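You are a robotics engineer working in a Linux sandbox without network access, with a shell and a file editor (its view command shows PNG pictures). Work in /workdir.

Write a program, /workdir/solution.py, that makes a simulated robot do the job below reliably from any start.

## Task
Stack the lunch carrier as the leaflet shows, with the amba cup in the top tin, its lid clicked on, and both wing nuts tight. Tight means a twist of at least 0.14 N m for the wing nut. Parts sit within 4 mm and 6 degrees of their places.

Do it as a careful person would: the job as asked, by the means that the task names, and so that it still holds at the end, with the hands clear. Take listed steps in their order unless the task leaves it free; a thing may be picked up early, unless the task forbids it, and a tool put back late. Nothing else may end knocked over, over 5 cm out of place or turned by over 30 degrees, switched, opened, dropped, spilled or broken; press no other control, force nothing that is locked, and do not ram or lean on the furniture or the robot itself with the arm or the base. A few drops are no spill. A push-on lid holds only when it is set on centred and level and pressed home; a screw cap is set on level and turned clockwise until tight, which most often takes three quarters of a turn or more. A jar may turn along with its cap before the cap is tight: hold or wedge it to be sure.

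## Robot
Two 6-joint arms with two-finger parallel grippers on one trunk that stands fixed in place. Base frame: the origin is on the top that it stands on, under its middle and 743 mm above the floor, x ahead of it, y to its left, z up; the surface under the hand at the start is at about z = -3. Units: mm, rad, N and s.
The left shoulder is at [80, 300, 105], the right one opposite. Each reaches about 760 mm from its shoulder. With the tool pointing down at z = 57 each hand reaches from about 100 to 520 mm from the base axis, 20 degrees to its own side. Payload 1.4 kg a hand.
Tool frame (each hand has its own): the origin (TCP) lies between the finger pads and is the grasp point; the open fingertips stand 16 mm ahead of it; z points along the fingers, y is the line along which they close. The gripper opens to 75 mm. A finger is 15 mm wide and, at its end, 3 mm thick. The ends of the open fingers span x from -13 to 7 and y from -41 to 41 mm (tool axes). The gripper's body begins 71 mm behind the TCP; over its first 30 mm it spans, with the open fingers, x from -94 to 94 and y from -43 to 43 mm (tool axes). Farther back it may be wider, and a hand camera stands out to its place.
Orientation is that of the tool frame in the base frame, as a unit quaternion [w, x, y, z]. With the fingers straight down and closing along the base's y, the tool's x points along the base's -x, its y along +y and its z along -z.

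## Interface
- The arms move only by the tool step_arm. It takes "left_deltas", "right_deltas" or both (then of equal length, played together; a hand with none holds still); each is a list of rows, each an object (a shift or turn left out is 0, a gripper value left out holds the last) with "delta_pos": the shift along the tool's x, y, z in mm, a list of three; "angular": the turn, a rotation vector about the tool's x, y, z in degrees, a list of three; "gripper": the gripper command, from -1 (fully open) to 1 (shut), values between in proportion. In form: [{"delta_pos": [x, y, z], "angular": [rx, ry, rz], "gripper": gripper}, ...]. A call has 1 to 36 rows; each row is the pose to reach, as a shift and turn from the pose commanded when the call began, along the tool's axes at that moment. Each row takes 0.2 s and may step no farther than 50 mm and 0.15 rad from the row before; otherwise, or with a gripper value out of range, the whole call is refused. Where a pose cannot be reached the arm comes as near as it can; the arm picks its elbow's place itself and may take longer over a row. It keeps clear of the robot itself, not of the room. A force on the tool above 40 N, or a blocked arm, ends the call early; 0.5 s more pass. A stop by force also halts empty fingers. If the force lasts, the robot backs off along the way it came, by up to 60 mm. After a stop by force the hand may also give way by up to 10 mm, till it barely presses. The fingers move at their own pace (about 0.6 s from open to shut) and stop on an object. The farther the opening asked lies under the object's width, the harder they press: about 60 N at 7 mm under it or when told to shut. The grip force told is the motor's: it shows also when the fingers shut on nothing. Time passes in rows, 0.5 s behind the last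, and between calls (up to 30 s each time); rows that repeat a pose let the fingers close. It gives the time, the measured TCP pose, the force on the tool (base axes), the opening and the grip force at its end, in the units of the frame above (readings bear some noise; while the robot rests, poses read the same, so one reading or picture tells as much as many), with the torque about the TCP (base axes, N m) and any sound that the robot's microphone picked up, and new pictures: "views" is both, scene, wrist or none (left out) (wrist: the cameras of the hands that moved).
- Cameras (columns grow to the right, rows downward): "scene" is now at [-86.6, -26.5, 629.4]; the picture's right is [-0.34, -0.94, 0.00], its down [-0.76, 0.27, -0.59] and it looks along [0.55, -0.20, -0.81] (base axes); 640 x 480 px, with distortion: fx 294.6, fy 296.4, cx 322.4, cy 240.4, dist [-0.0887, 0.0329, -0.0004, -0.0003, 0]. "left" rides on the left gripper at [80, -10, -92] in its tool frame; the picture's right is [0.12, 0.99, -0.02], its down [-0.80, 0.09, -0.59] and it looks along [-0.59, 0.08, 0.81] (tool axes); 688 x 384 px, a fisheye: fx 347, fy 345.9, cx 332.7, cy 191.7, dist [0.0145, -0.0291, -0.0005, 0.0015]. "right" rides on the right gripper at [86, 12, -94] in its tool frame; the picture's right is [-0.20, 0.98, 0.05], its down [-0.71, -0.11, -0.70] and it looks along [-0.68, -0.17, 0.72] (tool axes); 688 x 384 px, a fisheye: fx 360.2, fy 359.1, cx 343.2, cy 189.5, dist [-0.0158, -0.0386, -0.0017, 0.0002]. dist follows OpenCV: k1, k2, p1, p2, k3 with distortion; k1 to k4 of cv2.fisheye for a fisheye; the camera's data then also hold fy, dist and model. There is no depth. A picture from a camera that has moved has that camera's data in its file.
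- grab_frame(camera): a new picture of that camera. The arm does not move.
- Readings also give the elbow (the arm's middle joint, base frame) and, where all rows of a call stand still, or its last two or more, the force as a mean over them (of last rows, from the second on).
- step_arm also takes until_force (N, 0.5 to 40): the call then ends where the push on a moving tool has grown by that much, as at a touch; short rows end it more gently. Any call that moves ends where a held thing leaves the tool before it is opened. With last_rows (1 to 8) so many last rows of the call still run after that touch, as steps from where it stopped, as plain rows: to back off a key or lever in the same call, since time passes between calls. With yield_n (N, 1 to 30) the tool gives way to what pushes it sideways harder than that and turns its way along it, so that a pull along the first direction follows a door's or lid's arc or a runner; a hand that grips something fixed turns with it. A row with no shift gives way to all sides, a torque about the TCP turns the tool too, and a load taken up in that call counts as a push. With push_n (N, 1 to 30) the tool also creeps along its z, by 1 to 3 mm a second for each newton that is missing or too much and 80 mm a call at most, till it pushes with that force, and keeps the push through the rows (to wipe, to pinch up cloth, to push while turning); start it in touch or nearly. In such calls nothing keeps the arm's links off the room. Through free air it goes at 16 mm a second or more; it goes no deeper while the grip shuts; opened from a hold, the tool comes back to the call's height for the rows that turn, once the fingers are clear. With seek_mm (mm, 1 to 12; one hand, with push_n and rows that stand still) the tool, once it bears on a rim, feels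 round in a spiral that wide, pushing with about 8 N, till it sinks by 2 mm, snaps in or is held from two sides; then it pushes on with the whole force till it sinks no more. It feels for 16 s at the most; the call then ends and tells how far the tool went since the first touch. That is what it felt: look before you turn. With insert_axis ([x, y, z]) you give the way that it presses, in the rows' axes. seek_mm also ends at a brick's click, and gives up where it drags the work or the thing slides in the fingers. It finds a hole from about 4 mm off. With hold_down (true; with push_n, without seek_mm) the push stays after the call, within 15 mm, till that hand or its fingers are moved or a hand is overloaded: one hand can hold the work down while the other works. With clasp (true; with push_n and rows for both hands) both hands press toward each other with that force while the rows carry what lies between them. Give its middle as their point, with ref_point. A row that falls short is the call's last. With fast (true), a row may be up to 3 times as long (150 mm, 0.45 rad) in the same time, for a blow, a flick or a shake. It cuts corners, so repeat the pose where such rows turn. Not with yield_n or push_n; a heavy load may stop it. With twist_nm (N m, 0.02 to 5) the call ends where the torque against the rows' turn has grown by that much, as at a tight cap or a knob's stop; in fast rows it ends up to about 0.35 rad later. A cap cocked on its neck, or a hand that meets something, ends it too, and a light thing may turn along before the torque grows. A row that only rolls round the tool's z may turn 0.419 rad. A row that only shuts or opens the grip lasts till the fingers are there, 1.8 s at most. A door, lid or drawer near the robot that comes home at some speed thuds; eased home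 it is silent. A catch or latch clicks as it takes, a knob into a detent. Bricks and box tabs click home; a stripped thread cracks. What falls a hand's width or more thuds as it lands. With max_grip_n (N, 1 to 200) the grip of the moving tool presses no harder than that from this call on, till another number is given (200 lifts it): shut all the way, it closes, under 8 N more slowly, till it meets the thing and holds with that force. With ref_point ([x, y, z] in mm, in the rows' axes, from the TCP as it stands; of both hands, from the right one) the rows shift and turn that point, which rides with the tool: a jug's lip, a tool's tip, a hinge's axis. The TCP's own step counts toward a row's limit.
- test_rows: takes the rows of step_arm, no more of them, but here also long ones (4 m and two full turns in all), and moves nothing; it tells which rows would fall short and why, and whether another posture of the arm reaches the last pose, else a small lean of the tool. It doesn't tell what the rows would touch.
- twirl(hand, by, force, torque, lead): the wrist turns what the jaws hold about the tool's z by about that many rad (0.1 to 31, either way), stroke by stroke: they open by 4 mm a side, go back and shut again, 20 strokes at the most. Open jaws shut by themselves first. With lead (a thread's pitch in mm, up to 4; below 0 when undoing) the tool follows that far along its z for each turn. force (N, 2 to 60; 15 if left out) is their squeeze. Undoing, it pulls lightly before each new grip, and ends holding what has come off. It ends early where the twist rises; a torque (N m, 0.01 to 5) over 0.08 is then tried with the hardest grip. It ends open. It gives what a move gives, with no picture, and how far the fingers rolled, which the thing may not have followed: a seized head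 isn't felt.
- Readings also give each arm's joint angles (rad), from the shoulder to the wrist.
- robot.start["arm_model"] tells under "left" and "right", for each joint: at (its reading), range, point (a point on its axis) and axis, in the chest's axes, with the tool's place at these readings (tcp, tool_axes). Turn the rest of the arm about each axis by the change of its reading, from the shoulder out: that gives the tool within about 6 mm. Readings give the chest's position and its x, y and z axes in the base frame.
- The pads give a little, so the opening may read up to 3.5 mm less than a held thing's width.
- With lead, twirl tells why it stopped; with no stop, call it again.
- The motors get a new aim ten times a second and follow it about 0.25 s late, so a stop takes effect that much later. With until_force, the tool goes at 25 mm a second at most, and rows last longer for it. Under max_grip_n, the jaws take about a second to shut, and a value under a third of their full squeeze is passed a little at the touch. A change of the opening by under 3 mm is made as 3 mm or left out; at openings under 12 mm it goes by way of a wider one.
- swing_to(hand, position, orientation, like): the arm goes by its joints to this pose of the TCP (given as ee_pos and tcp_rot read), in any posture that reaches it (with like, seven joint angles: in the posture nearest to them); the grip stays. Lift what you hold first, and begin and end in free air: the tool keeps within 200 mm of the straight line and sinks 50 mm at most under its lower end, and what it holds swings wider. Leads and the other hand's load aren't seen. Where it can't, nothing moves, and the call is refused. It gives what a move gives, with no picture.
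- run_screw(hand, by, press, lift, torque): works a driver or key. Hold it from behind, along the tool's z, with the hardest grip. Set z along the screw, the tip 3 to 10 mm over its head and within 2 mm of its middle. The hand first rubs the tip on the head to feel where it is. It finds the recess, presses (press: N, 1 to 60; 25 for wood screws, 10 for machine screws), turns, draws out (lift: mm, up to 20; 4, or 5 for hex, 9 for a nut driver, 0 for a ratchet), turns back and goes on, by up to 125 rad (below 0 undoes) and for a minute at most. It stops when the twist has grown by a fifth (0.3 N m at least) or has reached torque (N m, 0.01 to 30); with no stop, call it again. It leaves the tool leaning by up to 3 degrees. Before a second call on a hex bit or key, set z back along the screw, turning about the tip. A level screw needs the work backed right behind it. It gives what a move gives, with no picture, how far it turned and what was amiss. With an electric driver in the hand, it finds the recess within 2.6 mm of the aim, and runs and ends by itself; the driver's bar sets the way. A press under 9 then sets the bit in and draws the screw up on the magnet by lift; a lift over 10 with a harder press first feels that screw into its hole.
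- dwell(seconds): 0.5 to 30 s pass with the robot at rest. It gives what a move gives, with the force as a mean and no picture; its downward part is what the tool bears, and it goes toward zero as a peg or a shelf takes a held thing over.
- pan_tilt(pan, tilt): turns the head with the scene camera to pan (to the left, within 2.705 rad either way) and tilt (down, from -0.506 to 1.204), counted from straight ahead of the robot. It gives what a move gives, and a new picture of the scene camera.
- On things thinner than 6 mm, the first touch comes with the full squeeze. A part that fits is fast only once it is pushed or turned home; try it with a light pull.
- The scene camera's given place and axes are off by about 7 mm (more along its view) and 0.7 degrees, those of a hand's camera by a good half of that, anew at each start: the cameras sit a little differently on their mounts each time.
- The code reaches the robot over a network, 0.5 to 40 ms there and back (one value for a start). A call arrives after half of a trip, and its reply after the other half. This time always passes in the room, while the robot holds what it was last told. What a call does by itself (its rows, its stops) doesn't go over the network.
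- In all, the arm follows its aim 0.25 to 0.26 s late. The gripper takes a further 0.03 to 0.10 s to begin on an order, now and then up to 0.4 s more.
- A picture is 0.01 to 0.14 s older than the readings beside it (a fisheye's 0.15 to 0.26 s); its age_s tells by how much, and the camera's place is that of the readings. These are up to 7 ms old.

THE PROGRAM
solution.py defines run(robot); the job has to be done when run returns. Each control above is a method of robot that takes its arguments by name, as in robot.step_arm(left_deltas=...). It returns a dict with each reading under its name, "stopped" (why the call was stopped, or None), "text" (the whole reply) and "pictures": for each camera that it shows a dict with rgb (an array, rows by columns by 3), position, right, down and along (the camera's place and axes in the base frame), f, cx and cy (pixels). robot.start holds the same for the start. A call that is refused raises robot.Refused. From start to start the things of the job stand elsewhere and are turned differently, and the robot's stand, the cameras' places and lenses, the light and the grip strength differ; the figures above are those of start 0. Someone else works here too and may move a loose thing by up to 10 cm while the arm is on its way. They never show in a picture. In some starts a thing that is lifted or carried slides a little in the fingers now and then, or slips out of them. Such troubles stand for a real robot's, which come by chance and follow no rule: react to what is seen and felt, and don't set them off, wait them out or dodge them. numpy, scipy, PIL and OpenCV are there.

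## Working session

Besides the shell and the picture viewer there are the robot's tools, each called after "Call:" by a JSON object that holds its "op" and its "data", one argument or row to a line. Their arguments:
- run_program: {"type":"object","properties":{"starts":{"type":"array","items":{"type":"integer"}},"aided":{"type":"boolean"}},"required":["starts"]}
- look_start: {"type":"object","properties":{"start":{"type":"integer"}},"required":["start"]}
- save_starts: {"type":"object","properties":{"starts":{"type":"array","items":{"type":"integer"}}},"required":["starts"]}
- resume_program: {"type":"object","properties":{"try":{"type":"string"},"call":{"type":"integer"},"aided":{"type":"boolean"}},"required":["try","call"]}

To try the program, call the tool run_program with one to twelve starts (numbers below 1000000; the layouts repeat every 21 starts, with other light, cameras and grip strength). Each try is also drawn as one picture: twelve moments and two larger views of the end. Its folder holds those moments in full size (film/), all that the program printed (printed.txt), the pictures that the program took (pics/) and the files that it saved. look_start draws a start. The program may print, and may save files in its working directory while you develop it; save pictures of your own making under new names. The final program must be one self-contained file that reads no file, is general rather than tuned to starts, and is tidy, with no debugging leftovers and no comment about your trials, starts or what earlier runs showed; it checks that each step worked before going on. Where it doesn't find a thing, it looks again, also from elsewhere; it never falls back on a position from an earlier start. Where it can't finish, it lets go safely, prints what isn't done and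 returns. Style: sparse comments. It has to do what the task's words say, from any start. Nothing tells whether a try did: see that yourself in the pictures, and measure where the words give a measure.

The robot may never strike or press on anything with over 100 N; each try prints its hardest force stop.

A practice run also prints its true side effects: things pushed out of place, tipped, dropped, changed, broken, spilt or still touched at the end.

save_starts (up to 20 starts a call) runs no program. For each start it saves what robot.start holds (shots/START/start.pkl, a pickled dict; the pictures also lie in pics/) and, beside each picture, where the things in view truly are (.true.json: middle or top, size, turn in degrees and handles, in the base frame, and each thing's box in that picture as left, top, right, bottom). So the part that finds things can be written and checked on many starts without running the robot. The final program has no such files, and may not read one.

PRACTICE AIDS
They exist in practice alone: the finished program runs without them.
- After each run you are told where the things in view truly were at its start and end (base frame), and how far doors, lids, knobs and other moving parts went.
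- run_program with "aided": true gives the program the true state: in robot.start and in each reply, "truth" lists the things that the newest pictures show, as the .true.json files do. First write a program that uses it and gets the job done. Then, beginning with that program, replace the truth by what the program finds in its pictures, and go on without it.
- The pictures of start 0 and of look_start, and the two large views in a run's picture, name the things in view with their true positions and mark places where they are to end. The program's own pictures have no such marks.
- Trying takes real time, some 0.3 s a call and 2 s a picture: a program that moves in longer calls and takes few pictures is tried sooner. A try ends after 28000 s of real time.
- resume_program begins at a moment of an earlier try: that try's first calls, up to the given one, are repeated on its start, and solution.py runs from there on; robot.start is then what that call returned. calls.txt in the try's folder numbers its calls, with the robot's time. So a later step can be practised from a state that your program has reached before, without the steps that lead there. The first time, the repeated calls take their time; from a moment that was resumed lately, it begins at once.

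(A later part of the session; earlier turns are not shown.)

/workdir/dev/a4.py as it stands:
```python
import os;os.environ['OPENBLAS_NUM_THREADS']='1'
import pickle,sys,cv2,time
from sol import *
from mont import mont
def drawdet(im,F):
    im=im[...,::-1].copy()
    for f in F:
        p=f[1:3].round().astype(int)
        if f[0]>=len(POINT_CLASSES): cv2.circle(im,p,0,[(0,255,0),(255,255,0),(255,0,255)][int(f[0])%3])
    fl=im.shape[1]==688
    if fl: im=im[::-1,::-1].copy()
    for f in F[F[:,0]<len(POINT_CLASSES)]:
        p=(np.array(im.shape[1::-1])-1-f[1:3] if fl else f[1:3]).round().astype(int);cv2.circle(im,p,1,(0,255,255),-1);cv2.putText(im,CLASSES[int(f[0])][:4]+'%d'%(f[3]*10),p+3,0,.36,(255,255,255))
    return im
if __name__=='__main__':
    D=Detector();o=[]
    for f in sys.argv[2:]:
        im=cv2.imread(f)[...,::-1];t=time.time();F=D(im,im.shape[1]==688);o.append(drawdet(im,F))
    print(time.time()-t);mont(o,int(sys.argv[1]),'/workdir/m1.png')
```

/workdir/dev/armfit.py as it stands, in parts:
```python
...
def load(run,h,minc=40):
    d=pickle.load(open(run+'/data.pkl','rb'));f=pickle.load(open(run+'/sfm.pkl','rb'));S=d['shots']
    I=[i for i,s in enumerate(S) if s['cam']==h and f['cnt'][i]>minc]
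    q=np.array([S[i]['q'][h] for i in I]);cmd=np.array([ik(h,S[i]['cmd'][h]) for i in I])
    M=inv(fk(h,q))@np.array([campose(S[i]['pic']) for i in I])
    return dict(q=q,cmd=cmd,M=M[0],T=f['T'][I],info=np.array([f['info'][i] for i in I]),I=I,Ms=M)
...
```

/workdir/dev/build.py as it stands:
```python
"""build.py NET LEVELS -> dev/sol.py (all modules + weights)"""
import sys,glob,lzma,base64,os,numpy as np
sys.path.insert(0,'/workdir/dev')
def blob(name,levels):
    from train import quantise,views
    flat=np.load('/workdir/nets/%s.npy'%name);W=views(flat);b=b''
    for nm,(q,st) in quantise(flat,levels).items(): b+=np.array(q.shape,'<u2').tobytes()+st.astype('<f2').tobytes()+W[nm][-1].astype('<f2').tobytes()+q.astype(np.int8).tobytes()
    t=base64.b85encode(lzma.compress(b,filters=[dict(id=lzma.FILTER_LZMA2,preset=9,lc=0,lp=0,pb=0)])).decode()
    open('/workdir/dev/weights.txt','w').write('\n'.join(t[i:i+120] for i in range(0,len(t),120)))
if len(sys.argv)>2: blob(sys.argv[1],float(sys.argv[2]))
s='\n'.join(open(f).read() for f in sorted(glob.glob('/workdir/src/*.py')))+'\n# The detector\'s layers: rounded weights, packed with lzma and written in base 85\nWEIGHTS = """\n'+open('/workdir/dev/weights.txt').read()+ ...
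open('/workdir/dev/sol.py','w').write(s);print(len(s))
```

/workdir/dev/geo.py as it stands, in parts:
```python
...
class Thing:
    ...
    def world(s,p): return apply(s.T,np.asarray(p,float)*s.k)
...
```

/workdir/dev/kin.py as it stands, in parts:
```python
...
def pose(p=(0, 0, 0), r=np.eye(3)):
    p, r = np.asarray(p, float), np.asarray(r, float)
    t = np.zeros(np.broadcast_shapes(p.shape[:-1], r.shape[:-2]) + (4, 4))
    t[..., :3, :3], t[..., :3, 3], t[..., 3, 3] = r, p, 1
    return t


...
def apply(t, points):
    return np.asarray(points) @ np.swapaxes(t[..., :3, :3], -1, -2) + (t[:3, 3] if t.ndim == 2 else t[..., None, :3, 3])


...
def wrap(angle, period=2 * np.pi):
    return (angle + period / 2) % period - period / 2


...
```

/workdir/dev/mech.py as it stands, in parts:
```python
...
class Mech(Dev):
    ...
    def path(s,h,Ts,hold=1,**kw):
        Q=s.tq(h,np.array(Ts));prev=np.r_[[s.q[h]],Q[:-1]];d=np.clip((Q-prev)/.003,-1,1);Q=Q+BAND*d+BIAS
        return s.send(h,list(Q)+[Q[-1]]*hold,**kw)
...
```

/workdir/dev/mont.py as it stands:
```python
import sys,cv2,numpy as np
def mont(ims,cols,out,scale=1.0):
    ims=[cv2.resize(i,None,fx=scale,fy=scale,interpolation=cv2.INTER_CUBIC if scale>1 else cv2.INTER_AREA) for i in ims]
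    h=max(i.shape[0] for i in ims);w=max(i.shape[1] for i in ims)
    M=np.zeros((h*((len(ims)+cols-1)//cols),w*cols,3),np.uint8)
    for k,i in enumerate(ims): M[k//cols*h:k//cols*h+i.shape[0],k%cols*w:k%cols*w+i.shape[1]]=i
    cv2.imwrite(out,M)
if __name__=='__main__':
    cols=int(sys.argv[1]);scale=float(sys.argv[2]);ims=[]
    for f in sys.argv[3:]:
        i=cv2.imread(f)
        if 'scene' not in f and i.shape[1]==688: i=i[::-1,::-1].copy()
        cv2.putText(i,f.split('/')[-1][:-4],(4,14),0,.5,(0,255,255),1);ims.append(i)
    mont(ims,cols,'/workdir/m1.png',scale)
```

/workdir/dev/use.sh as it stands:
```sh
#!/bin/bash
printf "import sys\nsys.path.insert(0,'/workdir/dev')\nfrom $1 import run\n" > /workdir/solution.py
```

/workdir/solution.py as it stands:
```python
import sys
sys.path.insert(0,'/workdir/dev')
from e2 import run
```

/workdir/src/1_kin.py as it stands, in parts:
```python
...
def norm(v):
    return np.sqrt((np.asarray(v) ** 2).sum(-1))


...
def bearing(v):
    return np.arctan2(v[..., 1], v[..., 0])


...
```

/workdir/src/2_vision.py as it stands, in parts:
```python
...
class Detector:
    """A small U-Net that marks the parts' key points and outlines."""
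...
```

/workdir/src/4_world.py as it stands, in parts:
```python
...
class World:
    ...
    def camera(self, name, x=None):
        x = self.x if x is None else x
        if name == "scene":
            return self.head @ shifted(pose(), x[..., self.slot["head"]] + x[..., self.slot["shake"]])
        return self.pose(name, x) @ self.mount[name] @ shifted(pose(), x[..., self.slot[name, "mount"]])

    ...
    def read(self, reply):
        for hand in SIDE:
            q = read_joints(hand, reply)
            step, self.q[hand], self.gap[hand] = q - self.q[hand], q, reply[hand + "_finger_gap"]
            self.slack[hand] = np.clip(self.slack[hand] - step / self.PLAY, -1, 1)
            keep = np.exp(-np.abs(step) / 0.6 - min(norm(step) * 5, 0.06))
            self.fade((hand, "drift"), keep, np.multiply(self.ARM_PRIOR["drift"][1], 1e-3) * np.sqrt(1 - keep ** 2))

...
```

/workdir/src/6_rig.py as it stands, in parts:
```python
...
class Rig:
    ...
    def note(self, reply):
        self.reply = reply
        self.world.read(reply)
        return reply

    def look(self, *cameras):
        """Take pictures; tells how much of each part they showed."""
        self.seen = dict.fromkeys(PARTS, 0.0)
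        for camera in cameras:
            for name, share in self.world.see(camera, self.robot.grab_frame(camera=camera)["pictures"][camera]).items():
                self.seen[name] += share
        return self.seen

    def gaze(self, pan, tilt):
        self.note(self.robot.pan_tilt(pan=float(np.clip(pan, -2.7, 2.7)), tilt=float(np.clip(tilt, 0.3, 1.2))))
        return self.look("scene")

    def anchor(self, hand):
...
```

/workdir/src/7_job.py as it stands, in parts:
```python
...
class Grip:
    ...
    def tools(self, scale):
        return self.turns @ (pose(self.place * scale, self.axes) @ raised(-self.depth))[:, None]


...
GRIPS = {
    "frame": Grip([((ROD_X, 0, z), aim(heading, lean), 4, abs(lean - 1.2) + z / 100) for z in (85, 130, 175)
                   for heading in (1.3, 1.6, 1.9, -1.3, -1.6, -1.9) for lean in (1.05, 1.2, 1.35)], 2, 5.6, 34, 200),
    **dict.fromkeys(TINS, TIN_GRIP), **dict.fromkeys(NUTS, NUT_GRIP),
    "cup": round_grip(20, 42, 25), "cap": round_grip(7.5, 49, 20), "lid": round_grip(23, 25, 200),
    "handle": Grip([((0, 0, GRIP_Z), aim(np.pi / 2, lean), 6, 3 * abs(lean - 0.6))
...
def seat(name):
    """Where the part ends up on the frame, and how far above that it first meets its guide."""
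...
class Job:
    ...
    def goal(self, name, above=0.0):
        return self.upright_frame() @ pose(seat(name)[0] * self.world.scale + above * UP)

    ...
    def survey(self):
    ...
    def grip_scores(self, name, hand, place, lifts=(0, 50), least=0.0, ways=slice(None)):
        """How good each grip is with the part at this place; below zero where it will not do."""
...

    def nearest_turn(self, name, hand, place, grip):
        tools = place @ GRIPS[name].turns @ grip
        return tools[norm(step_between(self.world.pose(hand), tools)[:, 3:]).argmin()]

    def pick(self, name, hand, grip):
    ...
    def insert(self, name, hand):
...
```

View /workdir/m1.png

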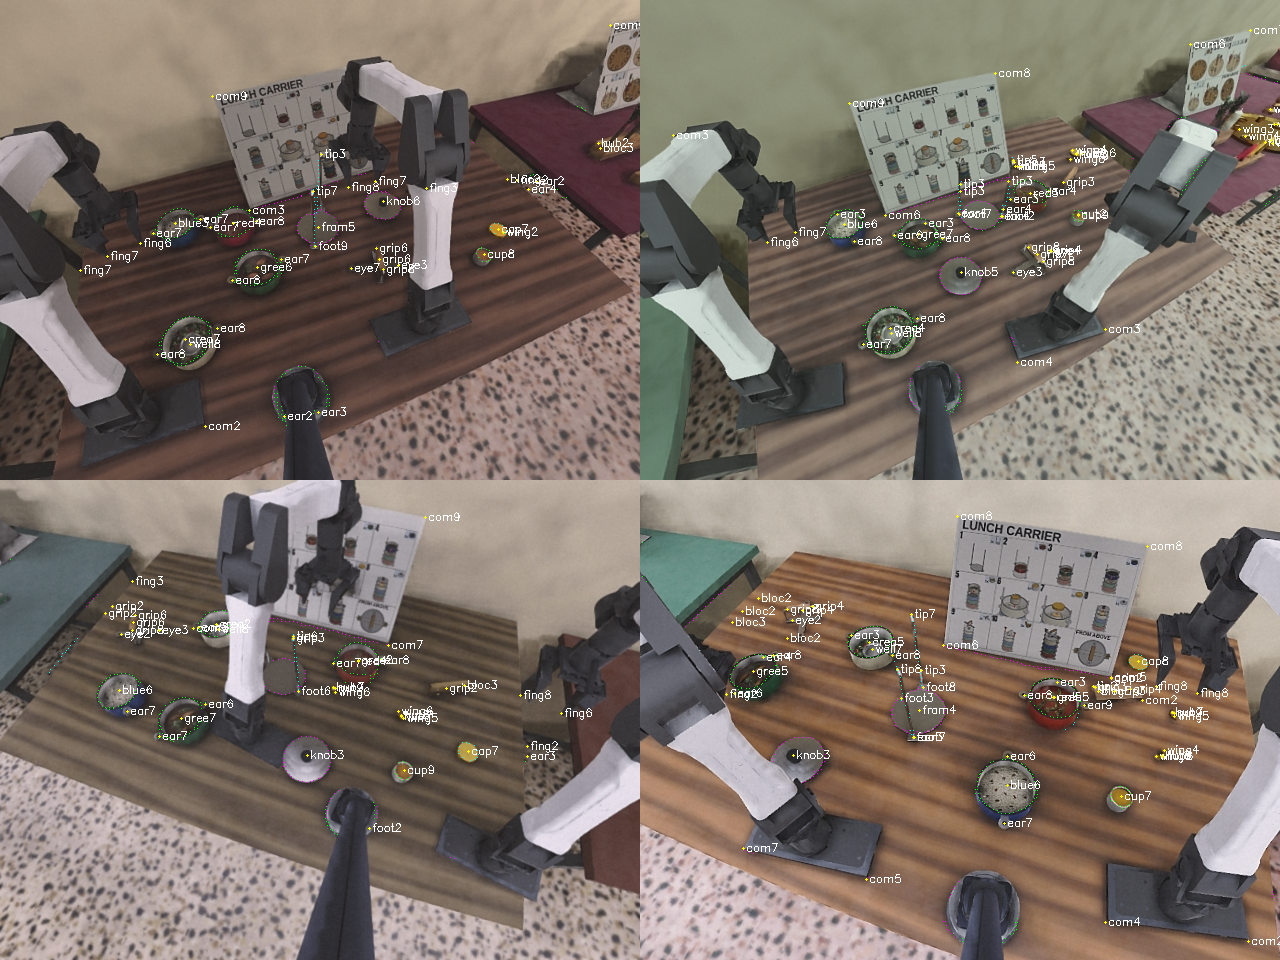

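```bash
cd /workdir; python3 - <<'E'
import json
for s in (0,7):
    for t in json.load(open(f'shots/{s}/pics/000_scene.true.json')): print(t)
E
cat layouts.txt | head -24; cat dev/devlib.py | head -60
```

```text
time_s
things
time_s
things
--- 0 [-0.346, 0.941] [397.6, 293.1, 113.8] [397.3, -293.7, 124.7] [-86.6 -26.5 629.4]
   amba cup               [149, -530, 10] [39, 39, 25] -32 0 -3.0
   blue rice tin          [502, 197, 19] [148, 105, 43] 94 0 -3.0
   carrier frame          [389, -166, 101] [147, 113, 207] -27 0 -3.0
   carrier handle         [221, -268, 21] [148, 90, 48] -104 0 -3.0
   cream salad tin        [173, 193, 19] [148, 105, 43] -84 0 -3.0
   green dolma tin        [294, 18, 19] [148, 105, 43] -83 0 -3.0
   lunch carrier leaflet  [637, -207, 132] [426, 195, 269] -85 0 -3.0
   peg block              [418, -512, 18] [103, 41, 21] -112 90 -3.0
   red stew tin           [453, 50, 19] [148, 105, 43] -103 0 -3.0
   steel carrier lid      [401, -368, 11] [105, 105, 28] 169 0 -3.0
   wing nut               [268, -481, 3] [30, 12, 17] 62 90 -3.0
   wing nut               [320, -497, 3] [30, 12, 17] -64 90 -3.0
   yellow cup lid         [210, -634, 2] [46, 46, 9] -6 0 -3.0
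--- 1 [-0.438, 1.059] [394.0, 293.8, 119.9] [397.7, -294.9, 124.3] [-96.7 -29.6 620.7]
   amba cup               [277, -595, 7] [40, 40, 26] -152 0 -6.0
   blue rice tin          [49, -480, 16] [149, 106, 44] -28 0 -6.0
   carrier frame          [230, -228, 99] [148, 114, 210] -165 0 -6.0
   carrier handle         [155, -21, 19] [149, 91, 48] 158 0 -6.0
   cream salad tin        [400, -140, 16] [149, 106, 44] -89 0 -6.0
   green dolma tin        [440, 159, 16] [149, 106, 44] 100 0 -6.0
   lunch carrier leaflet  [610, -185, 123] [406, 186, 257] -98 0 -6.0
   peg block              [443, -631, 5] [105, 42, 21] -105 0 -6.0
   red stew tin           [410, -407, 16] [149, 106, 44] -77 0 -6.0
import sys,pickle,time,json
from kin import *
np.set_printoptions(precision=2,suppress=True,linewidth=170)
OTHER={'left':'right','right':'left'}
def seg(a,b,n,r): return [list(np.array(a)+(np.array(b)-np.array(a))*t)+[r] for t in np.linspace(0,1,n)]
HAND=np.array(sum([seg((-3,s*38,8),(-15,s*45,-60),5,14) for s in(1,-1)],[])+seg((-3,0,8),(-15,0,-60),5,14)+
   seg((-44,0,-90),(-44,0,-166),3,45)+[[-30,35,-80,35],[-30,-35,-80,35]]+seg((10,0,-100),(82,0,-100),3,30))
LINK=[np.array(seg((0,0,60),(0,0,264),5,45)),np.array(seg((0,0,60),(245,0,60),6,42)),np.array([[30,0,-40,45.],[40,0,-74,40]])]
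def spheres(h,q):
    L=links(h,q)
    P=[apply(L[i],LINK[i][:,:3]) for i in range(3)]+[apply(L[4],HAND[:,:3])]
    return np.concatenate(P,-2),np.concatenate([l[:,3] for l in LINK]+[HAND[:,3]])
def boxdist(P,c,yaw,size):
    d=np.abs((P-c)@rot(2,yaw))-np.array(size)/2
    return np.linalg.norm(np.maximum(d,0),axis=-1)+np.minimum(d.max(-1),0)
class Dev:
    def __init__(s,robot):
        s.robot=robot;s.last=robot.start;s.things={};s.log=[];s.shots=[]
        s.cmd={h:fk(h,read_joints(h,robot.start)) for h in SIDE};s.q={};s.grip={h:-1 for h in SIDE}
        s.take(robot.start)
    def take(s,r):
        if 'left_ee_pos' in r:
            s.last=r
            for h in SIDE: s.q[h]=read_joints(h,r)
        tr=r.get('truth') or []
        if tr: s.rawtruth=tr
        for c,pic in (r.get('pictures') or {}).items():
            s.shots.append(dict(cam=c,pic=pic,q=dict(s.q),gap={h:s.last[h+'_finger_gap'] for h in SIDE},truth=tr,cmd=dict(s.cmd),t=s.last['t'],head=s.last['head pan, tilt']))
        if isinstance(tr,dict): tr=sum([v if isinstance(v,list) else v['things'] for v in tr.values()],[])
        nuts=[t for t in tr if t['name']=='wing nut']
        for t in tr:
            if t['name']!='wing nut': s.things[t['name']]=t
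        for t in nuts:
            old=[k for k in('nut0','nut1') if k in s.things]
            d=[np.linalg.norm(np.subtract(s.things[k]['centre'],t['centre'])) for k in old]
            k=old[int(np.argmin(d))] if d and (min(d)<10 or len(old)==2) else 'nut%d'%len(old)
            s.things[k]=t
        return r
    def clear(s,h,q,skip=()):
        P,r=spheres(h,q);z0=s.things['carrier frame']['foot_top_z'][0]
        d=P[...,2]-z0
        for n,t in s.things.items():
            if n in skip: continue
            sz=list(t['size'])
            if t['tilt']>45: sz=[sz[0],max(sz[1:]),max(sz[1:])]
            d=np.minimum(d,boxdist(P,t['centre'],np.radians(t['yaw']),sz))
        d=np.minimum(d,np.hypot(P[...,0]+40,P[...,1])-70)
        d=np.minimum(d,np.maximum(760-P[...,0],0))
        Po,ro=spheres(OTHER[h],s.q[OTHER[h]])
        d=np.minimum(d,(np.linalg.norm(P[...,None,:]-Po,axis=-1)-ro).min(-1)-15)
        for hh in SIDE:
            b=boxdist(P,arm_base(hh)*[1,1,.5],0,[130,130,200])
            if hh==h: b[...,:12]=1e3
            d=np.minimum(d,b)
        return (d-r).min(-1)
    def plan(s,h,goal,margin=25,rng=np.random.default_rng(0)):
        a=s.q[h];m=min(margin,s.clear(h,a)-1,s.clear(h,goal)-1)
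        def ok(p,q):
            n=int(np.abs(q-p).max()/.04)+2;Q=np.linspace(p,q,n)
            need=np.minimum(margin,m+100*np.minimum(np.abs(Q-a).max(1),np.abs(Q-goal).max(1)))
```

```bash
cd /workdir; python3 - <<'E'
import json
for t in json.load(open(f'shots/0/pics/000_scene.true.json'))['things']: print(t)
E
grep -E "peg block|wing nut|yellow" layouts.txt | awk '{$1=$1};1' | head -70; python3 plot_layouts.py 2>/dev/null; ls *.png
```

```text
{'name': 'carrier frame', 'centre': [389.0, -166.0, 101.0], 'size': [147.0, 113.0, 207.0], 'yaw': -27.0, 'tilt': 0, 'foot_top_z': [-3.0, 205.0], 'box': [298, 150, 339, 250]}
{'name': 'red stew tin', 'centre': [453.0, 50.0, 19.0], 'size': [148.0, 105.0, 43.0], 'yaw': -103.0, 'tilt': 0, 'foot_top_z': [-3.0, 40.0], 'box': [205, 207, 261, 246]}
{'name': 'green dolma tin', 'centre': [294.0, 18.0, 19.0], 'size': [148.0, 105.0, 43.0], 'yaw': -83.0, 'tilt': 0, 'foot_top_z': [-3.0, 40.0], 'box': [227, 249, 286, 295]}
{'name': 'blue rice tin', 'centre': [502.0, 197.0, 19.0], 'size': [148.0, 105.0, 43.0], 'yaw': 94.0, 'tilt': 0, 'foot_top_z': [-3.0, 40.0], 'box': [149, 208, 205, 247]}
{'name': 'cream salad tin', 'centre': [173.0, 193.0, 19.0], 'size': [148.0, 105.0, 43.0], 'yaw': -84.0, 'tilt': 0, 'foot_top_z': [-3.0, 40.0], 'box': [152, 315, 224, 371]}
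{'name': 'amba cup', 'centre': [149.0, -530.0, 10.0], 'size': [39.0, 39.0, 25.0], 'yaw': -32.0, 'tilt': 0, 'foot_top_z': [-3.0, 22.0], 'box': [473, 248, 492, 266]}
{'name': 'steel carrier lid', 'centre': [401.0, -368.0, 11.0], 'size': [105.0, 105.0, 28.0], 'yaw': 169.0, 'tilt': 0, 'foot_top_z': [-3.0, 25.0], 'box': [364, 192, 401, 220]}
{'name': 'carrier handle', 'centre': [221.0, -268.0, 21.0], 'size': [148.0, 90.0, 48.0], 'yaw': -104.0, 'tilt': 0, 'foot_top_z': [-3.0, 45.0], 'box': [349, 245, 407, 283]}
{'name': 'yellow cup lid', 'centre': [210.0, -634.0, 2.0], 'size': [46.0, 46.0, 9.0], 'yaw': -6.0, 'tilt': 0, 'foot_top_z': [-3.0, 6.0], 'box': [489, 224, 506, 239]}
{'name': 'wing nut', 'centre': [268.0, -481.0, 3.0], 'size': [30.0, 12.0, 17.0], 'yaw': 62.0, 'tilt': 90, 'foot_top_z': [-3.0, 9.0]}
{'name': 'wing nut', 'centre': [320.0, -497.0, 3.0], 'size': [30.0, 12.0, 17.0], 'yaw': -64.0, 'tilt': 90, 'foot_top_z': [-3.0, 9.0]}
{'name': 'peg block', 'centre': [418.0, -512.0, 18.0], 'size': [103.0, 41.0, 21.0], 'yaw': -112.0, 'tilt': 90, 'foot_top_z': [-3.0, 38.0], 'box': [405, 184, 409, 192]}
{'name': 'lunch carrier leaflet', 'centre': [637.0, -207.0, 132.0], 'size': [426.0, 195.0, 269.0], 'yaw': -85.0, 'tilt': 0, 'foot_top_z': [-3.0, 266.0], 'box': [211, 67, 373, 209]}
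peg block [418, -512, 18] [103, 41, 21] -112 90 -3.0
wing nut [268, -481, 3] [30, 12, 17] 62 90 -3.0
wing nut [320, -497, 3] [30, 12, 17] -64 90 -3.0
yellow cup lid [210, -634, 2] [46, 46, 9] -6 0 -3.0
peg block [443, -631, 5] [105, 42, 21] -105 0 -6.0
wing nut [262, -498, 1] [30, 12, 18] -154 90 -6.0
wing nut [312, -692, 1] [30, 12, 18] -94 90 -6.0
yellow cup lid [444, -263, -1] [47, 47, 9] 157 0 -6.0
peg block [281, -349, 2] [102, 41, 20] -127 0 -8.0
wing nut [48, -71, -2] [30, 12, 17] 77 90 -8.0
wing nut [196, -190, -2] [30, 12, 17] -59 90 -8.0
yellow cup lid [192, 51, -4] [45, 45, 9] 117 0 -8.0
peg block [504, -576, 12] [107, 43, 21] -53 90 -9.0
wing nut [622, -646, -3] [31, 13, 18] 176 90 -9.0
wing nut [625, -437, -3] [31, 13, 18] 27 90 -9.0
yellow cup lid [655, -697, -4] [48, 48, 9] 33 0 -9.0
peg block [449, -218, 13] [106, 42, 21] -151 90 -8.0
wing nut [255, -240, -2] [31, 12, 18] 175 90 -8.0
wing nut [334, -278, -2] [31, 12, 18] 161 90 -8.0
yellow cup lid [284, -120, -4] [47, 47, 9] -102 0 -8.0
peg block [478, -265, 15] [106, 43, 21] -113 90 -6.0
wing nut [281, -230, 0] [31, 13, 18] 149 90 -6.0
wing nut [546, -192, 0] [31, 13, 18] 106 90 -6.0
yellow cup lid [377, -378, -2] [47, 47, 9] -106 0 -6.0
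peg block [474, -73, 11] [103, 41, 21] -63 90 -9.0
wing nut [356, -45, -3] [30, 12, 17] -118 90 -9.0
wing nut [422, -182, -3] [30, 12, 17] 79 90 -9.0
yellow cup lid [289, -226, -5] [46, 46, 9] -63 0 -9.0
peg block [398, -93, 19] [108, 43, 22] -55 90 -3.0
wing nut [268, 169, 3] [31, 13, 18] 19 90 -3.0
wing nut [276, -11, 3] [31, 13, 18] 64 90 -3.0
yellow cup lid [260, -189, 2] [48, 48, 9] 158 0 -3.0
peg block [355, -363, 16] [109, 44, 22] -109 90 -6.0
wing nut [324, -255, 1] [32, 13, 18] -158 90 -6.0
wing nut [594, -274, 10] [32, 13, 18] -80 90 4.0
yellow cup lid [584, -271, -1] [49, 49, 9] -20 0 -6.0
peg block [344, -626, 6] [105, 42, 21] -109 0 -5.0
wing nut [216, -598, 2] [31, 12, 18] -1 90 -9.0
wing nut [471, -541, 2] [31, 12, 18] 15 90 -5.0
yellow cup lid [181, -592, 0] [47, 47, 9] -2 0 -5.0
peg block [429, -181, 9] [105, 42, 21] -37 0 -1.0
wing nut [300, -261, 5] [31, 12, 18] -38 90 -1.0
wing nut [425, -118, 5] [31, 12, 18] -176 90 -1.0
yellow cup lid [378, -329, 3] [47, 47, 9] -159 0 -1.0
peg block [559, -332, 2] [106, 42, 21] -40 0 -9.0
wing nut [269, -429, -2] [31, 13, 18] 46 90 -9.0
wing nut [322, -182, -2] [31, 13, 18] 63 90 -9.0
yellow cup lid [451, -547, -4] [47, 47, 9] -27 0 -9.0
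peg block [466, -220, 2] [102, 41, 20] -76 0 -8.0
wing nut [325, -302, -2] [30, 12, 17] 134 90 -8.0
wing nut [433, -341, -2] [30, 12, 17] -18 90 -8.0
yellow cup lid [568, -276, -4] [46, 46, 9] 16 0 -8.0
peg block [364, -447, 4] [107, 43, 21] -118 0 -6.0
wing nut [382, -95, 0] [31, 13, 18] 134 90 -6.0
wing nut [458, -106, 0] [31, 13, 18] -178 90 -6.0
yellow cup lid [149, -127, -2] [48, 48, 9] 71 0 -6.0
peg block [348, -266, 9] [104, 42, 21] -45 0 -1.0
wing nut [273, -172, 14] [30, 12, 17] -78 90 7.0
wing nut [284, -315, 5] [30, 12, 17] -125 90 -1.0
yellow cup lid [269, -151, 3] [46, 46, 9] -19 0 -1.0
peg block [566, -525, 14] [109, 44, 22] -91 90 -8.0
wing nut [483, -608, -2] [32, 13, 18] -131 90 -8.0
wing nut [521, -246, -2] [32, 13, 18] -11 90 -8.0
yellow cup lid [379, -561, -3] [48, 48, 9] -28 0 -8.0
peg block [488, -68, 7] [104, 42, 21] -128 0 -4.0
wing nut [401, -211, 2] [30, 12, 17] 58 90 -4.0
wing nut [500, -219, 2] [30, 12, 17] -180 90 -4.0
yellow cup lid [273, -62, 1] [46, 46, 9] -159 0 -4.0
peg block [472, -475, 8] [105, 42, 21] -37 0 -2.0
wing nut [384, -618, 4] [30, 12, 18] -74 90 -2.0
m1.png
m2.png
```

```bash
cd /workdir; ls runs; ls runs/012*/ runs/012*/pics | head -30; head -12 runs/011*/calls.txt; cat > dev/h.py <<'E'
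"""Dev harness: taps the robot, traces the job, compares with the truth."""
import os;os.environ['OPENBLAS_NUM_THREADS']='1'
import sys,pickle,time,functools,traceback,types
import sol
from sol import *
np.set_printoptions(precision=1,suppress=True,linewidth=190)
NAMES={'red stew tin':'red','green dolma tin':'green','blue rice tin':'blue','cream salad tin':'cream','carrier frame':'frame','steel carrier lid':'lid','carrier handle':'handle','amba cup':'cup','yellow cup lid':'cap','wing nut':'nut','peg block':'block','lunch carrier leaflet':'board'}
MID={'frame':110.35,'lid':15,'handle':25.5,'cup':13.5,'cap':4.7,'nut':9.2,'second nut':9.2,'block':16,**dict.fromkeys(TINS,23)}
class S: tap=None;job=None;depth=0;out=None;t0=time.time()
def log(*a):
    if S.out is None: S.out=open('trace.txt','w')
    print('%4d %6.1f'%(S.tap.n,S.tap.t),' '*S.depth,*a,file=S.out,flush=True)
class Tap:
    def __init__(s,robot):
        s.r=robot;s.start=robot.start;s.Refused=robot.Refused;s.n=0;s.t=0;s.truth=[];s.all={};S.tap=s;s.run=os.path.basename(os.getcwd())
        os.makedirs('/tmp/data/logs',exist_ok=True);s.f=open('/tmp/data/logs/%s.pkl'%s.run,'wb');s.take('start',{},robot.start)
    def dump(s,*e): pickle.dump(e,s.f);s.f.flush()
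    def take(s,name,kw,r):
        import cv2
        s.t=r.get('t',s.t)
        if r.get('pictures') and r.get('truth'):
            s.truth=r['truth'];s.all.update({NAMES[t['name']]:t for t in s.truth if t['name'] in NAMES})
        e=dict(r);e['pictures']={c:{**p,'rgb':cv2.imencode('.png',p['rgb'],[cv2.IMWRITE_PNG_COMPRESSION,1])[1]} for c,p in (r.get('pictures') or {}).items()}
        s.dump('call',name,kw,e);return r
    def __getattr__(s,name):
        def f(**kw):
            s.n+=1
            try: r=getattr(s.r,name)(**kw)
            except s.Refused as e: log('REFUSED',name,e);raise
            s.take(name,kw,r)
            extra=[l for l in r['text'].split('\n') if l and not l.startswith(('t:','left_','right_','chest','head','pics/','picture'))] if name!='grab_frame' else []
            if r.get('stopped') or extra: log('!',name,r.get('stopped') or '',' | '.join(extra)[:260])
            return r
        return f
def err(world,name):
    c=[t for t in S.tap.truth if NAMES.get(t['name'])==name.split()[-1]]
    if not c or name not in world.parent: return None
    T=world.pose(name);p=apply(T,MID[name]*world.scale*UP);t=min(c,key=lambda t:norm(p-t['centre']))
    return np.r_[p-t['centre'],0 if name in('cup','cap','lid') else wrap(np.degrees(bearing(T[:3,0]))-t['yaw'],180)]
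def errs(world,names=None): return ' '.join('%s%s'%(n,err(world,n)) for n in names or world.parent if err(world,n) is not None)
def true(name):
    return [(t['centre'],t['yaw'],t['tilt']) for t in S.tap.truth if NAMES.get(t['name'])==name.split()[-1]]
def short(a):
    if isinstance(a,np.ndarray):
        if a.shape==(4,4): return 'T%s/%d'%(a[:3,3].round(),np.degrees(bearing(a[:3,0])))
        return str(a) if a.size<=6 else 'A%s'%(a.shape,)
    if isinstance(a,(tuple,list)): return '('+','.join(map(short,a))+')'
    return '%.3g'%a if isinstance(a,float) else 'fn' if callable(a) else str(a)[:40]
def traced(cls,name):
    f=getattr(cls,name)
    @functools.wraps(f)
    def g(self,*a,**k):
        log(name,*map(short,a),*['%s=%s'%(x,short(v)) for x,v in k.items()]);S.depth+=1
        try: r=f(self,*a,**k)
        except Trouble as e:
            if not hasattr(e,'told'): e.told=1;log('TROUBLE',e)
            raise
        finally: S.depth-=1
        if r is not None and not isinstance(r,dict): log(' ->',short(r))
        return r
    setattr(cls,name,g)
_see=World.see
def see(self,camera,picture,*a,**k):
    r=_see(self,camera,picture,*a,**k)
    S.tap.dump('see',camera,dict(camera=self.camera(camera),poses={n:self.pose(n) for n in [*self.parent,*SIDE]},parent=dict(self.parent),scale=self.scale,table=self.table,seen=r))
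    focus=[n for n in self.parent if n in getattr(S,'focus',()) or self.parent[n] in SIDE]
    log('see',camera,' '.join('%s:%.1f'%(n[:5],v) for n,v in r.items() if v>.2),'|',errs(self,focus) if focus else '')
    return r
World.see=see
QUIET={'opening','upright_frame','goal','guides','offsets','grip_scores','nearest_turn','note','sag','send','follow','past_slack','look','bring'}
for cls in (Job,Rig):
    for c in cls.__mro__[:-1]:
        for n,f in list(vars(c).items()):
            if isinstance(f,types.FunctionType) and n not in QUIET and not n.startswith('_'): traced(c,n)
def checkpoint(job):
    os.makedirs('/tmp/data/ckpt',exist_ok=True);r,d=job.rig.robot,job.world.detect;job.rig.robot=job.world.detect=None
    pickle.dump(job,open('/tmp/data/ckpt/%s_%d.pkl'%(S.tap.run[:3],S.tap.n),'wb'));job.rig.robot,job.world.detect=r,d;log('CHECKPOINT')
def begin(robot,resume=None):
    tap=Tap(robot)
    if resume:
        job=pickle.load(open('/tmp/data/ckpt/%s.pkl'%resume,'rb'));job.rig.robot=tap;job.world.detect=Detector();tap.n=int(resume.split('_')[1])
    else: job=Job(tap)
    S.job=job;return job
def guarded(f):
    def run(robot):
        try: f(robot)
        except Exception: print(traceback.format_exc()[-900:])
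        print('calls',S.tap.n,'cpu %.0f real %.0f'%(time.process_time(),time.time()-S.t0))
    return run
E
cat > dev/e3.py <<'E'
from h import *
@guarded
def run(robot):
    job=begin(robot);w=job.world
    job.survey()
    print(errs(w));print('missing',[n for n in PARTS if n not in w.parent],'scale %.3f table %.1f'%(w.scale,w.table),S.tap.all['frame']['size'][2]/220.7,S.tap.all['frame']['foot_top_z'][0])
    print(short(job.space.board))
E
dev/use.sh e3
```

```text
003_start0
004_start0
004_start5
005_start0
006_start0
007_start0
008_start0
009_start0
010_start0
011_start0
012_start0
runs/012_start0/:
calls.txt
data.pkl
printed.txt
solution.pyls: cannot access 'runs/012*/pics': No such file or directory
head: cannot open 'runs/011*/calls.txt' for reading: No such file or directory
```

Call:
{"op": "run_program", "data": {
  "starts": [0],
  "aided": true
}}

```text
start 0: the program ran to its end; ended at 22 s after 22 calls; force stops 0; side effects: none; picture: runs/013_start0/film.png
truly, at the start (base frame, mm): carrier frame middle [389.0, -166.0, 101.0], turned -27.0 degrees; red stew tin middle [453.0, 50.0, 19.0], turned -103.0 degrees; green dolma tin middle [294.0, 18.0, 19.0], turned -83.0 degrees; blue rice tin middle [502.0, 197.0, 19.0], turned 94.0 degrees; cream salad tin middle [173.0, 193.0, 19.0], turned -84.0 degrees; amba cup middle [149.0, -530.0, 10.0], turned -32.0 degrees; steel carrier lid middle [401.0, -368.0, 11.0], turned 169.0 degrees; carrier handle middle [221.0, -268.0, 21.0], turned -104.0 degrees; yellow cup lid middle [210.0, -634.0, 2.0], turned -6.0 degrees; wing nut middle [268.0, -481.0, 3.0], turned 62.0 degrees; wing nut middle [320.0, -497.0, 3.0], turned -64.0 degrees; peg block middle [418.0, -512.0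, 18.0], turned -112.0 degrees; lunch carrier leaflet middle [637.0, -207.0, 132.0], turned -85.0 degrees
truly, at the end (base frame, mm): carrier frame middle [389.0, -166.0, 101.0], turned -27.0 degrees; red stew tin middle [453.0, 50.0, 19.0], turned -103.0 degrees; green dolma tin middle [294.0, 18.0, 19.0], turned -83.0 degrees; blue rice tin middle [502.0, 197.0, 19.0], turned 94.0 degrees; cream salad tin middle [173.0, 193.0, 19.0], turned -84.0 degrees; amba cup middle [149.0, -530.0, 10.0], turned -32.0 degrees; steel carrier lid middle [401.0, -368.0, 11.0], turned 169.0 degrees; yellow cup lid middle [210.0, -634.0, 2.0], turned -6.0 degrees; wing nut middle [268.0, -481.0, 3.0], turned 62.0 degrees; wing nut middle [320.0, -497.0, 3.0], turned -64.0 degrees; peg block middle [418.0, -512.0, 18.0], turned -112.0 degrees
green[-3.3 -4.5 -4.9 -0.2] lid[-3.4 -2.8 -4.1  0. ] handle[-3.8 -0.8 -4.5 -1.3] frame[-5.  -4.1 -6.3  1.9] cream[-3.2 -5.2 -4.8  0.6] blue[-3.6 -5.8 -4.8 -0.6] block[ 47.2  -2.1 -10.6  75.3] red[-3.3 -4.8 -4.8  0.6] nut[ -5.6  -3.5  -4.3 -10.5] second nut[-3.2 -1.3 -3.8 -7.2]
missing [] scale 0.923 table -7.0 0.9379247847757137 -3.0
(T[ 526. -218.   -7.]/-85,238)
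calls 22 cpu 2 real 26
```

```bash
cd /workdir; cat runs/013*/trace.txt | cut -c1-250; cat runs/013*/calls.txt | head -8; ls runs/013*/pics | head -30; cd dev; python3 a4.py 2 $(ls ../runs/013*/pics/*scene.png | tail -4)
```

```text
   0    0.0  survey
   0    0.0   sweep
   0    0.0    gaze -1.15 0.95
   2    1.7     see scene green:3.8 cup:1.1 cap:1.0 lid:1.1 handl:2.9 | 
   2    1.7    gaze -0.4 0.95
   4    3.4     see scene green:3.6 cup:1.3 cap:1.2 lid:1.5 handl:2.9 frame:3.4 cream:4.6 | 
   4    3.4    gaze 0.4 0.95
   6    5.2     see scene green:3.8 lid:1.8 handl:1.9 frame:3.8 cream:4.3 blue:2.3 block:0.6 | 
   6    5.2    gaze 1.15 0.95
   8    6.9     see scene green:3.8 frame:0.4 cream:4.1 blue:3.1 red:4.0 | 
   8    6.9   anchor left
  10    7.8   see left blue:2.0 red:1.9 | 
  10    7.8   anchor right
  12    8.7   see right lid:2.3 frame:2.4 red:0.2 | 
  12    8.7   park left
  12    8.7    travel left T[250. 480. 230.]/-137 rest=1
  13   11.2     ! step_arm  left joints allow a turn about the tool's z of: [2.094, -2.269]
  13   11.2   park right
  13   11.2    travel right T[ 250. -480.  230.]/137 rest=1
  14   13.9     ! step_arm  right joints allow a turn about the tool's z of: [2.094, -2.269]
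  14   13.9   sweep
  14   13.9    gaze -1.15 0.95
  16   16.4     see scene green:3.6 lid:1.5 handl:2.5 frame:3.5 block:0.4 red:3.5 nut:1.5 | 
  16   16.4    gaze -0.4 0.95
  18   18.2     see scene green:3.8 lid:1.5 handl:2.7 frame:3.8 cream:4.5 blue:3.1 block:0.4 red:2.7 nut:2.3 secon:1.8 | 
  18   18.2    gaze 0.4 0.95
  20   19.9     see scene green:3.9 lid:1.8 handl:2.2 frame:3.7 cream:4.4 blue:2.9 block:0.5 red:3.2 nut:2.3 secon:2.3 | 
  20   19.9    gaze 1.15 0.95
  22   21.6     see scene green:3.7 frame:0.4 cream:4.0 blue:3.1 red:3.8 | 
1 1.7 s pan_tilt
2 1.7 s grab_frame
3 3.4 s pan_tilt
4 3.5 s grab_frame
5 5.2 s pan_tilt
6 5.2 s grab_frame
7 6.9 s pan_tilt
8 6.9 s grab_frame
000_left.json
000_left.png
000_right.json
000_right.png
000_scene.json
000_scene.png
001_scene.json
001_scene.png
002_scene.json
002_scene.png
003_scene.json
003_scene.png
004_scene.json
004_scene.png
005_scene.json
005_scene.png
006_scene.json
006_scene.png
007_scene.json
007_scene.png
008_scene.json
008_scene.png
010_left.json
010_left.png
012_right.json
012_right.png
016_scene.json
016_scene.png
017_scene.json
017_scene.png
0.07991957664489746
```

View /workdir/m1.png

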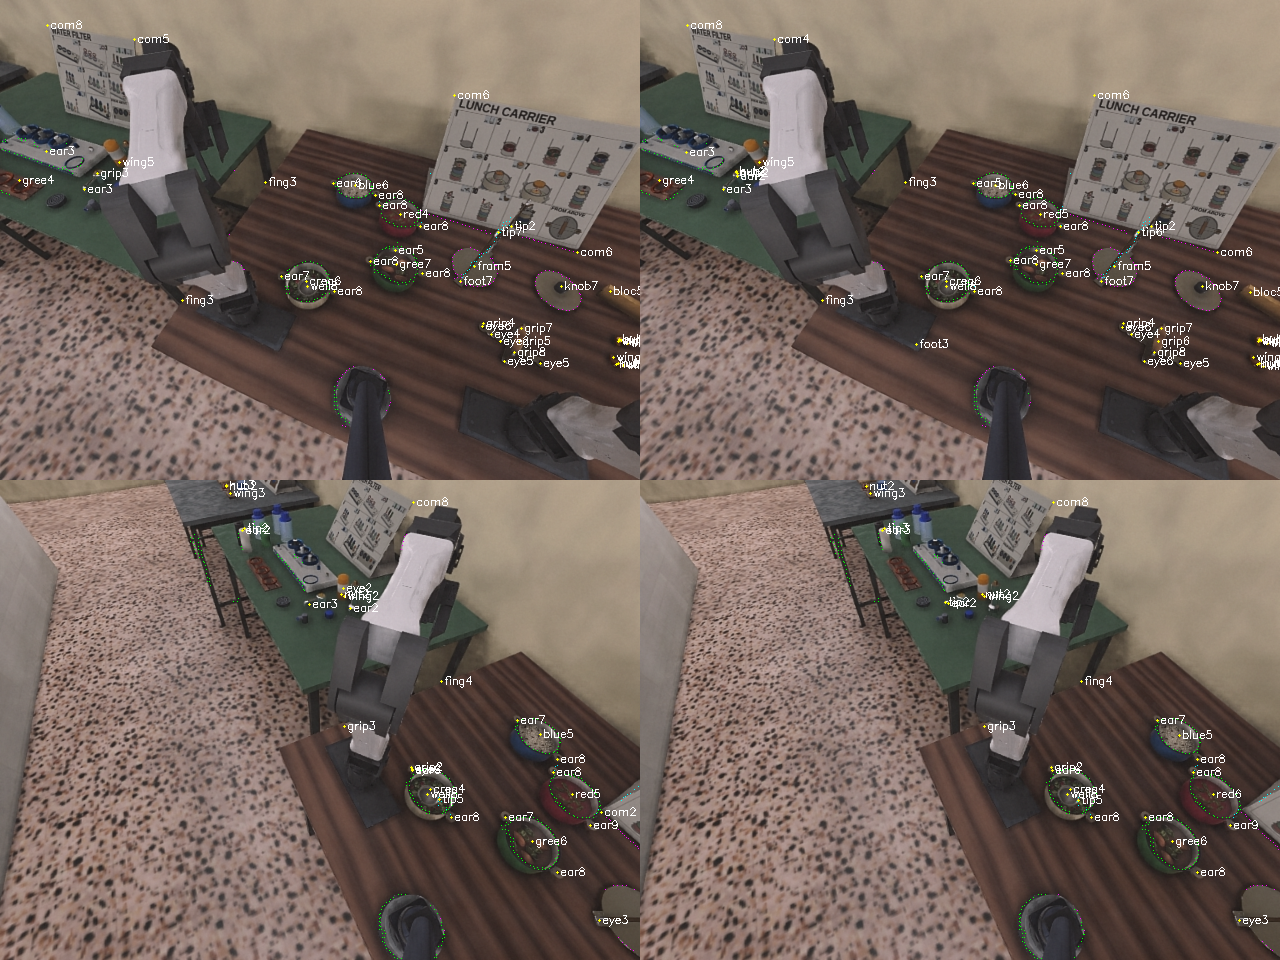

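```bash
cd /workdir; python3 - <<'E'
import re
p='src/6_rig.py';s=open(p).read()
s=s.replace('''        self.note(self.robot.pan_tilt(pan=float(np.clip(pan, -2.7, 2.7)), tilt=float(np.clip(tilt, 0.3, 1.2))))
        return self.look("scene")
''','''        reply = self.robot.pan_tilt(pan=float(np.clip(pan, -2.7, 2.7)), tilt=float(np.clip(tilt, 0.3, 1.2)))
        return self.world.see("scene", self.note(reply)["pictures"]["scene"])
''')
open(p,'w').write(s)
p='src/7_job.py';s=open(p).read()
s=s.replace('''    def nearest_turn(''','''    def seat_scores(self, name, hand):
        entry = seat(name)[1] * self.world.scale
        return self.grip_scores(name, hand, self.goal(name), (0, entry / 2, entry + 20)).max(-1)

    def best_grip(self, name, later):
        """The hand and grip to take the part with, given each hand's scores for the ways of holding it."""
        scores = np.array([self.grip_scores(name, hand, self.world.pose(name)) + later[hand][:, None] for hand in SIDE])
        hand, way, spin = np.unravel_index(scores.argmax(), scores.shape)
        if scores.max() > 0:
            return list(SIDE)[hand], GRIPS[name].tools(self.world.scale)[way, spin]

    def nearest_turn(''')
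open(p,'w').write(s)
p='dev/h.py';s=open(p).read()
s=s.replace("'picture'))]","'picture','left joints allow','right joints allow'))]").replace("QUIET={","QUIET={'seat_scores',")
s=s.replace("if isinstance(a,(tuple,list))","if isinstance(a,dict): return '{}'\n    if isinstance(a,(tuple,list))")
open(p,'w').write(s)
E
cat > dev/e3.py <<'E'
from h import *
@guarded
def run(robot):
    job=begin(robot);w=job.world
    job.survey();checkpoint(job)
    for name in TINS[:1]:
        S.focus=(name,'frame')
        g=job.best_grip(name,{h:job.seat_scores(name,h) for h in SIDE})
        job.pick(name,*g);checkpoint(job)
        job.insert(name,g[0]);checkpoint(job)
        print(name,true(name),true('frame'))
E
cd dev; python3 build.py
```

```text
369254
```

Call:
{"op": "run_program", "data": {
  "starts": [0],
  "aided": true
}}

```text
start 0: the program ran to its end; ended at 41 s after 28 calls; force stops 0; side effects: tiffin stew is still touched; picture: runs/014_start0/film.png
truly, at the start (base frame, mm): carrier frame middle [389.0, -166.0, 101.0], turned -27.0 degrees; red stew tin middle [453.0, 50.0, 19.0], turned -103.0 degrees; green dolma tin middle [294.0, 18.0, 19.0], turned -83.0 degrees; blue rice tin middle [502.0, 197.0, 19.0], turned 94.0 degrees; cream salad tin middle [173.0, 193.0, 19.0], turned -84.0 degrees; amba cup middle [149.0, -530.0, 10.0], turned -32.0 degrees; steel carrier lid middle [401.0, -368.0, 11.0], turned 169.0 degrees; carrier handle middle [221.0, -268.0, 21.0], turned -104.0 degrees; yellow cup lid middle [210.0, -634.0, 2.0], turned -6.0 degrees; wing nut middle [268.0, -481.0, 3.0], turned 62.0 degrees; wing nut middle [320.0, -497.0, 3.0], turned -64.0 degrees; peg block middle [418.0, -512.0, 18.0], turned -112.0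 degrees; lunch carrier leaflet middle [637.0, -207.0, 132.0], turned -85.0 degrees
truly, at the end (base frame, mm): carrier frame middle [389.0, -166.0, 101.0], turned -27.0 degrees; red stew tin middle [453.0, 48.0, 61.0], turned -101.0 degrees; green dolma tin middle [294.0, 18.0, 19.0], turned -83.0 degrees; blue rice tin middle [502.0, 197.0, 19.0], turned 94.0 degrees; cream salad tin middle [173.0, 193.0, 19.0], turned -84.0 degrees; lunch carrier leaflet middle [637.0, -207.0, 132.0], turned -85.0 degrees
Traceback (most recent call last):
  File "/workdir/dev/h.py", line 87, in run
    try: f(robot)
         ~^^^^^^^
  File "/workdir/dev/e3.py", line 10, in run
    job.insert(name,g[0]);checkpoint(job)
    ~~~~~~~~~~^^^^^^^^^^^
  File "/workdir/dev/h.py", line 55, in g
    try: r=f(self,*a,**k)
           ~^^^^^^^^^^^^^
  File "/workdir/dev/sol.py", line 1149, in insert
    rig.travel(hand, target(start) @ world.relative(hand, name))
    ~~~~~~~~~~^^^^^^^^^^^^^^^^^^^^^^^^^^^^^^^^^^^^^^^^^^^^^^^^^^
  File "/workdir/dev/h.py", line 55, in g
    try: r=f(self,*a,**k)
           ~^^^^^^^^^^^^^
  File "/workdir/dev/sol.py", line 918, in travel
    route = self.space.route(hand, self.world.joints(hand, tool), gap, **options)
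  File "/workdir/dev/sol.py", line 780, in route
    raise Trouble("no free way for the %s arm" % hand)
sol.Trouble: no free way for the right arm

calls 28 cpu 12 real 48
```

```bash
cd /workdir; tail -n +27 $(ls -d runs/* | tail -1)/trace.txt | cut -c1-230
```

```text
  14   21.4     see scene green:3.7 frame:0.3 red:3.9 cream:4.3 blue:3.0 | 
  14   21.4  CHECKPOINT
  14   21.4  best_grip red {}
  14   21.4   -> (right,T[  3. -51.  45.]/-168)
  14   21.4  pick red right T[  3. -51.  45.]/-168
  14   21.4   travel right T[499.  36.  88.]/-91 24.8
  16   31.4   see right red:2.0 blue:0.5 | frame[-5.4 -4.1 -5.9  1.3] red[-5.6  2.3 -4.4 -0.3]
  16   31.4   slide right T[498.  43.  61.]/-91
  18   33.2   see right red:2.0 blue:0.9 | frame[-5.5 -4.5 -6.3  1.3] red[-5.9  2.4 -4.7 -0.3]
  18   33.2   slide right T[497.  43.  48.]/-91
  20   34.7   see right red:2.0 blue:0.7 | frame[-4.9 -4.6 -7.1  1.3] red[-5.6  2.3 -5.4 -0.3]
  20   34.7   slide right T[498.  43.  38.]/-91 5 learn=True
  22   36.5   see right red:2.2 | frame[-4.9 -4.5 -6.6  1.3] red[-5.6  2.6 -4.9 -2.1]
  22   36.5   nudge right [ 0.1 -1.3 -3.1  0.   0.  -0. ] [497.8  52.1  33.4] [1. 1. 1. 0. 0. 0.]
  24   37.8   see right red:2.2 | frame[-5.  -4.5 -6.4  1.3] red[-5.6  2.7 -4.7 -2.8]
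  24   37.8   jaws right 0 max_grip_n=200
  25   39.0    -> 3.5
  26   39.0   see right red:2.5 | frame[-5.  -4.6 -6.   1.3] red[-7.1  3.8 -4.9 -4.6]
  26   39.0   slide right T[498.  41.  86.]/-93
  28   41.3   see right red:2.6 blue:0.4 | frame[-5.  -4.5 -5.8  1.3] red[-6.5  4.5 -4.5 -4.4]
  28   41.3  CHECKPOINT
  28   41.3  insert red right
  28   41.3   best_turn red right T[ 384. -170.   -1.]/154 (0,86.2,192)
  28   41.3    -> T[0. 0. 0.]/180
  28   41.3   travel right T[ 363. -217.  235.]/167
  28   41.3    TROUBLE no free way for the right arm
```

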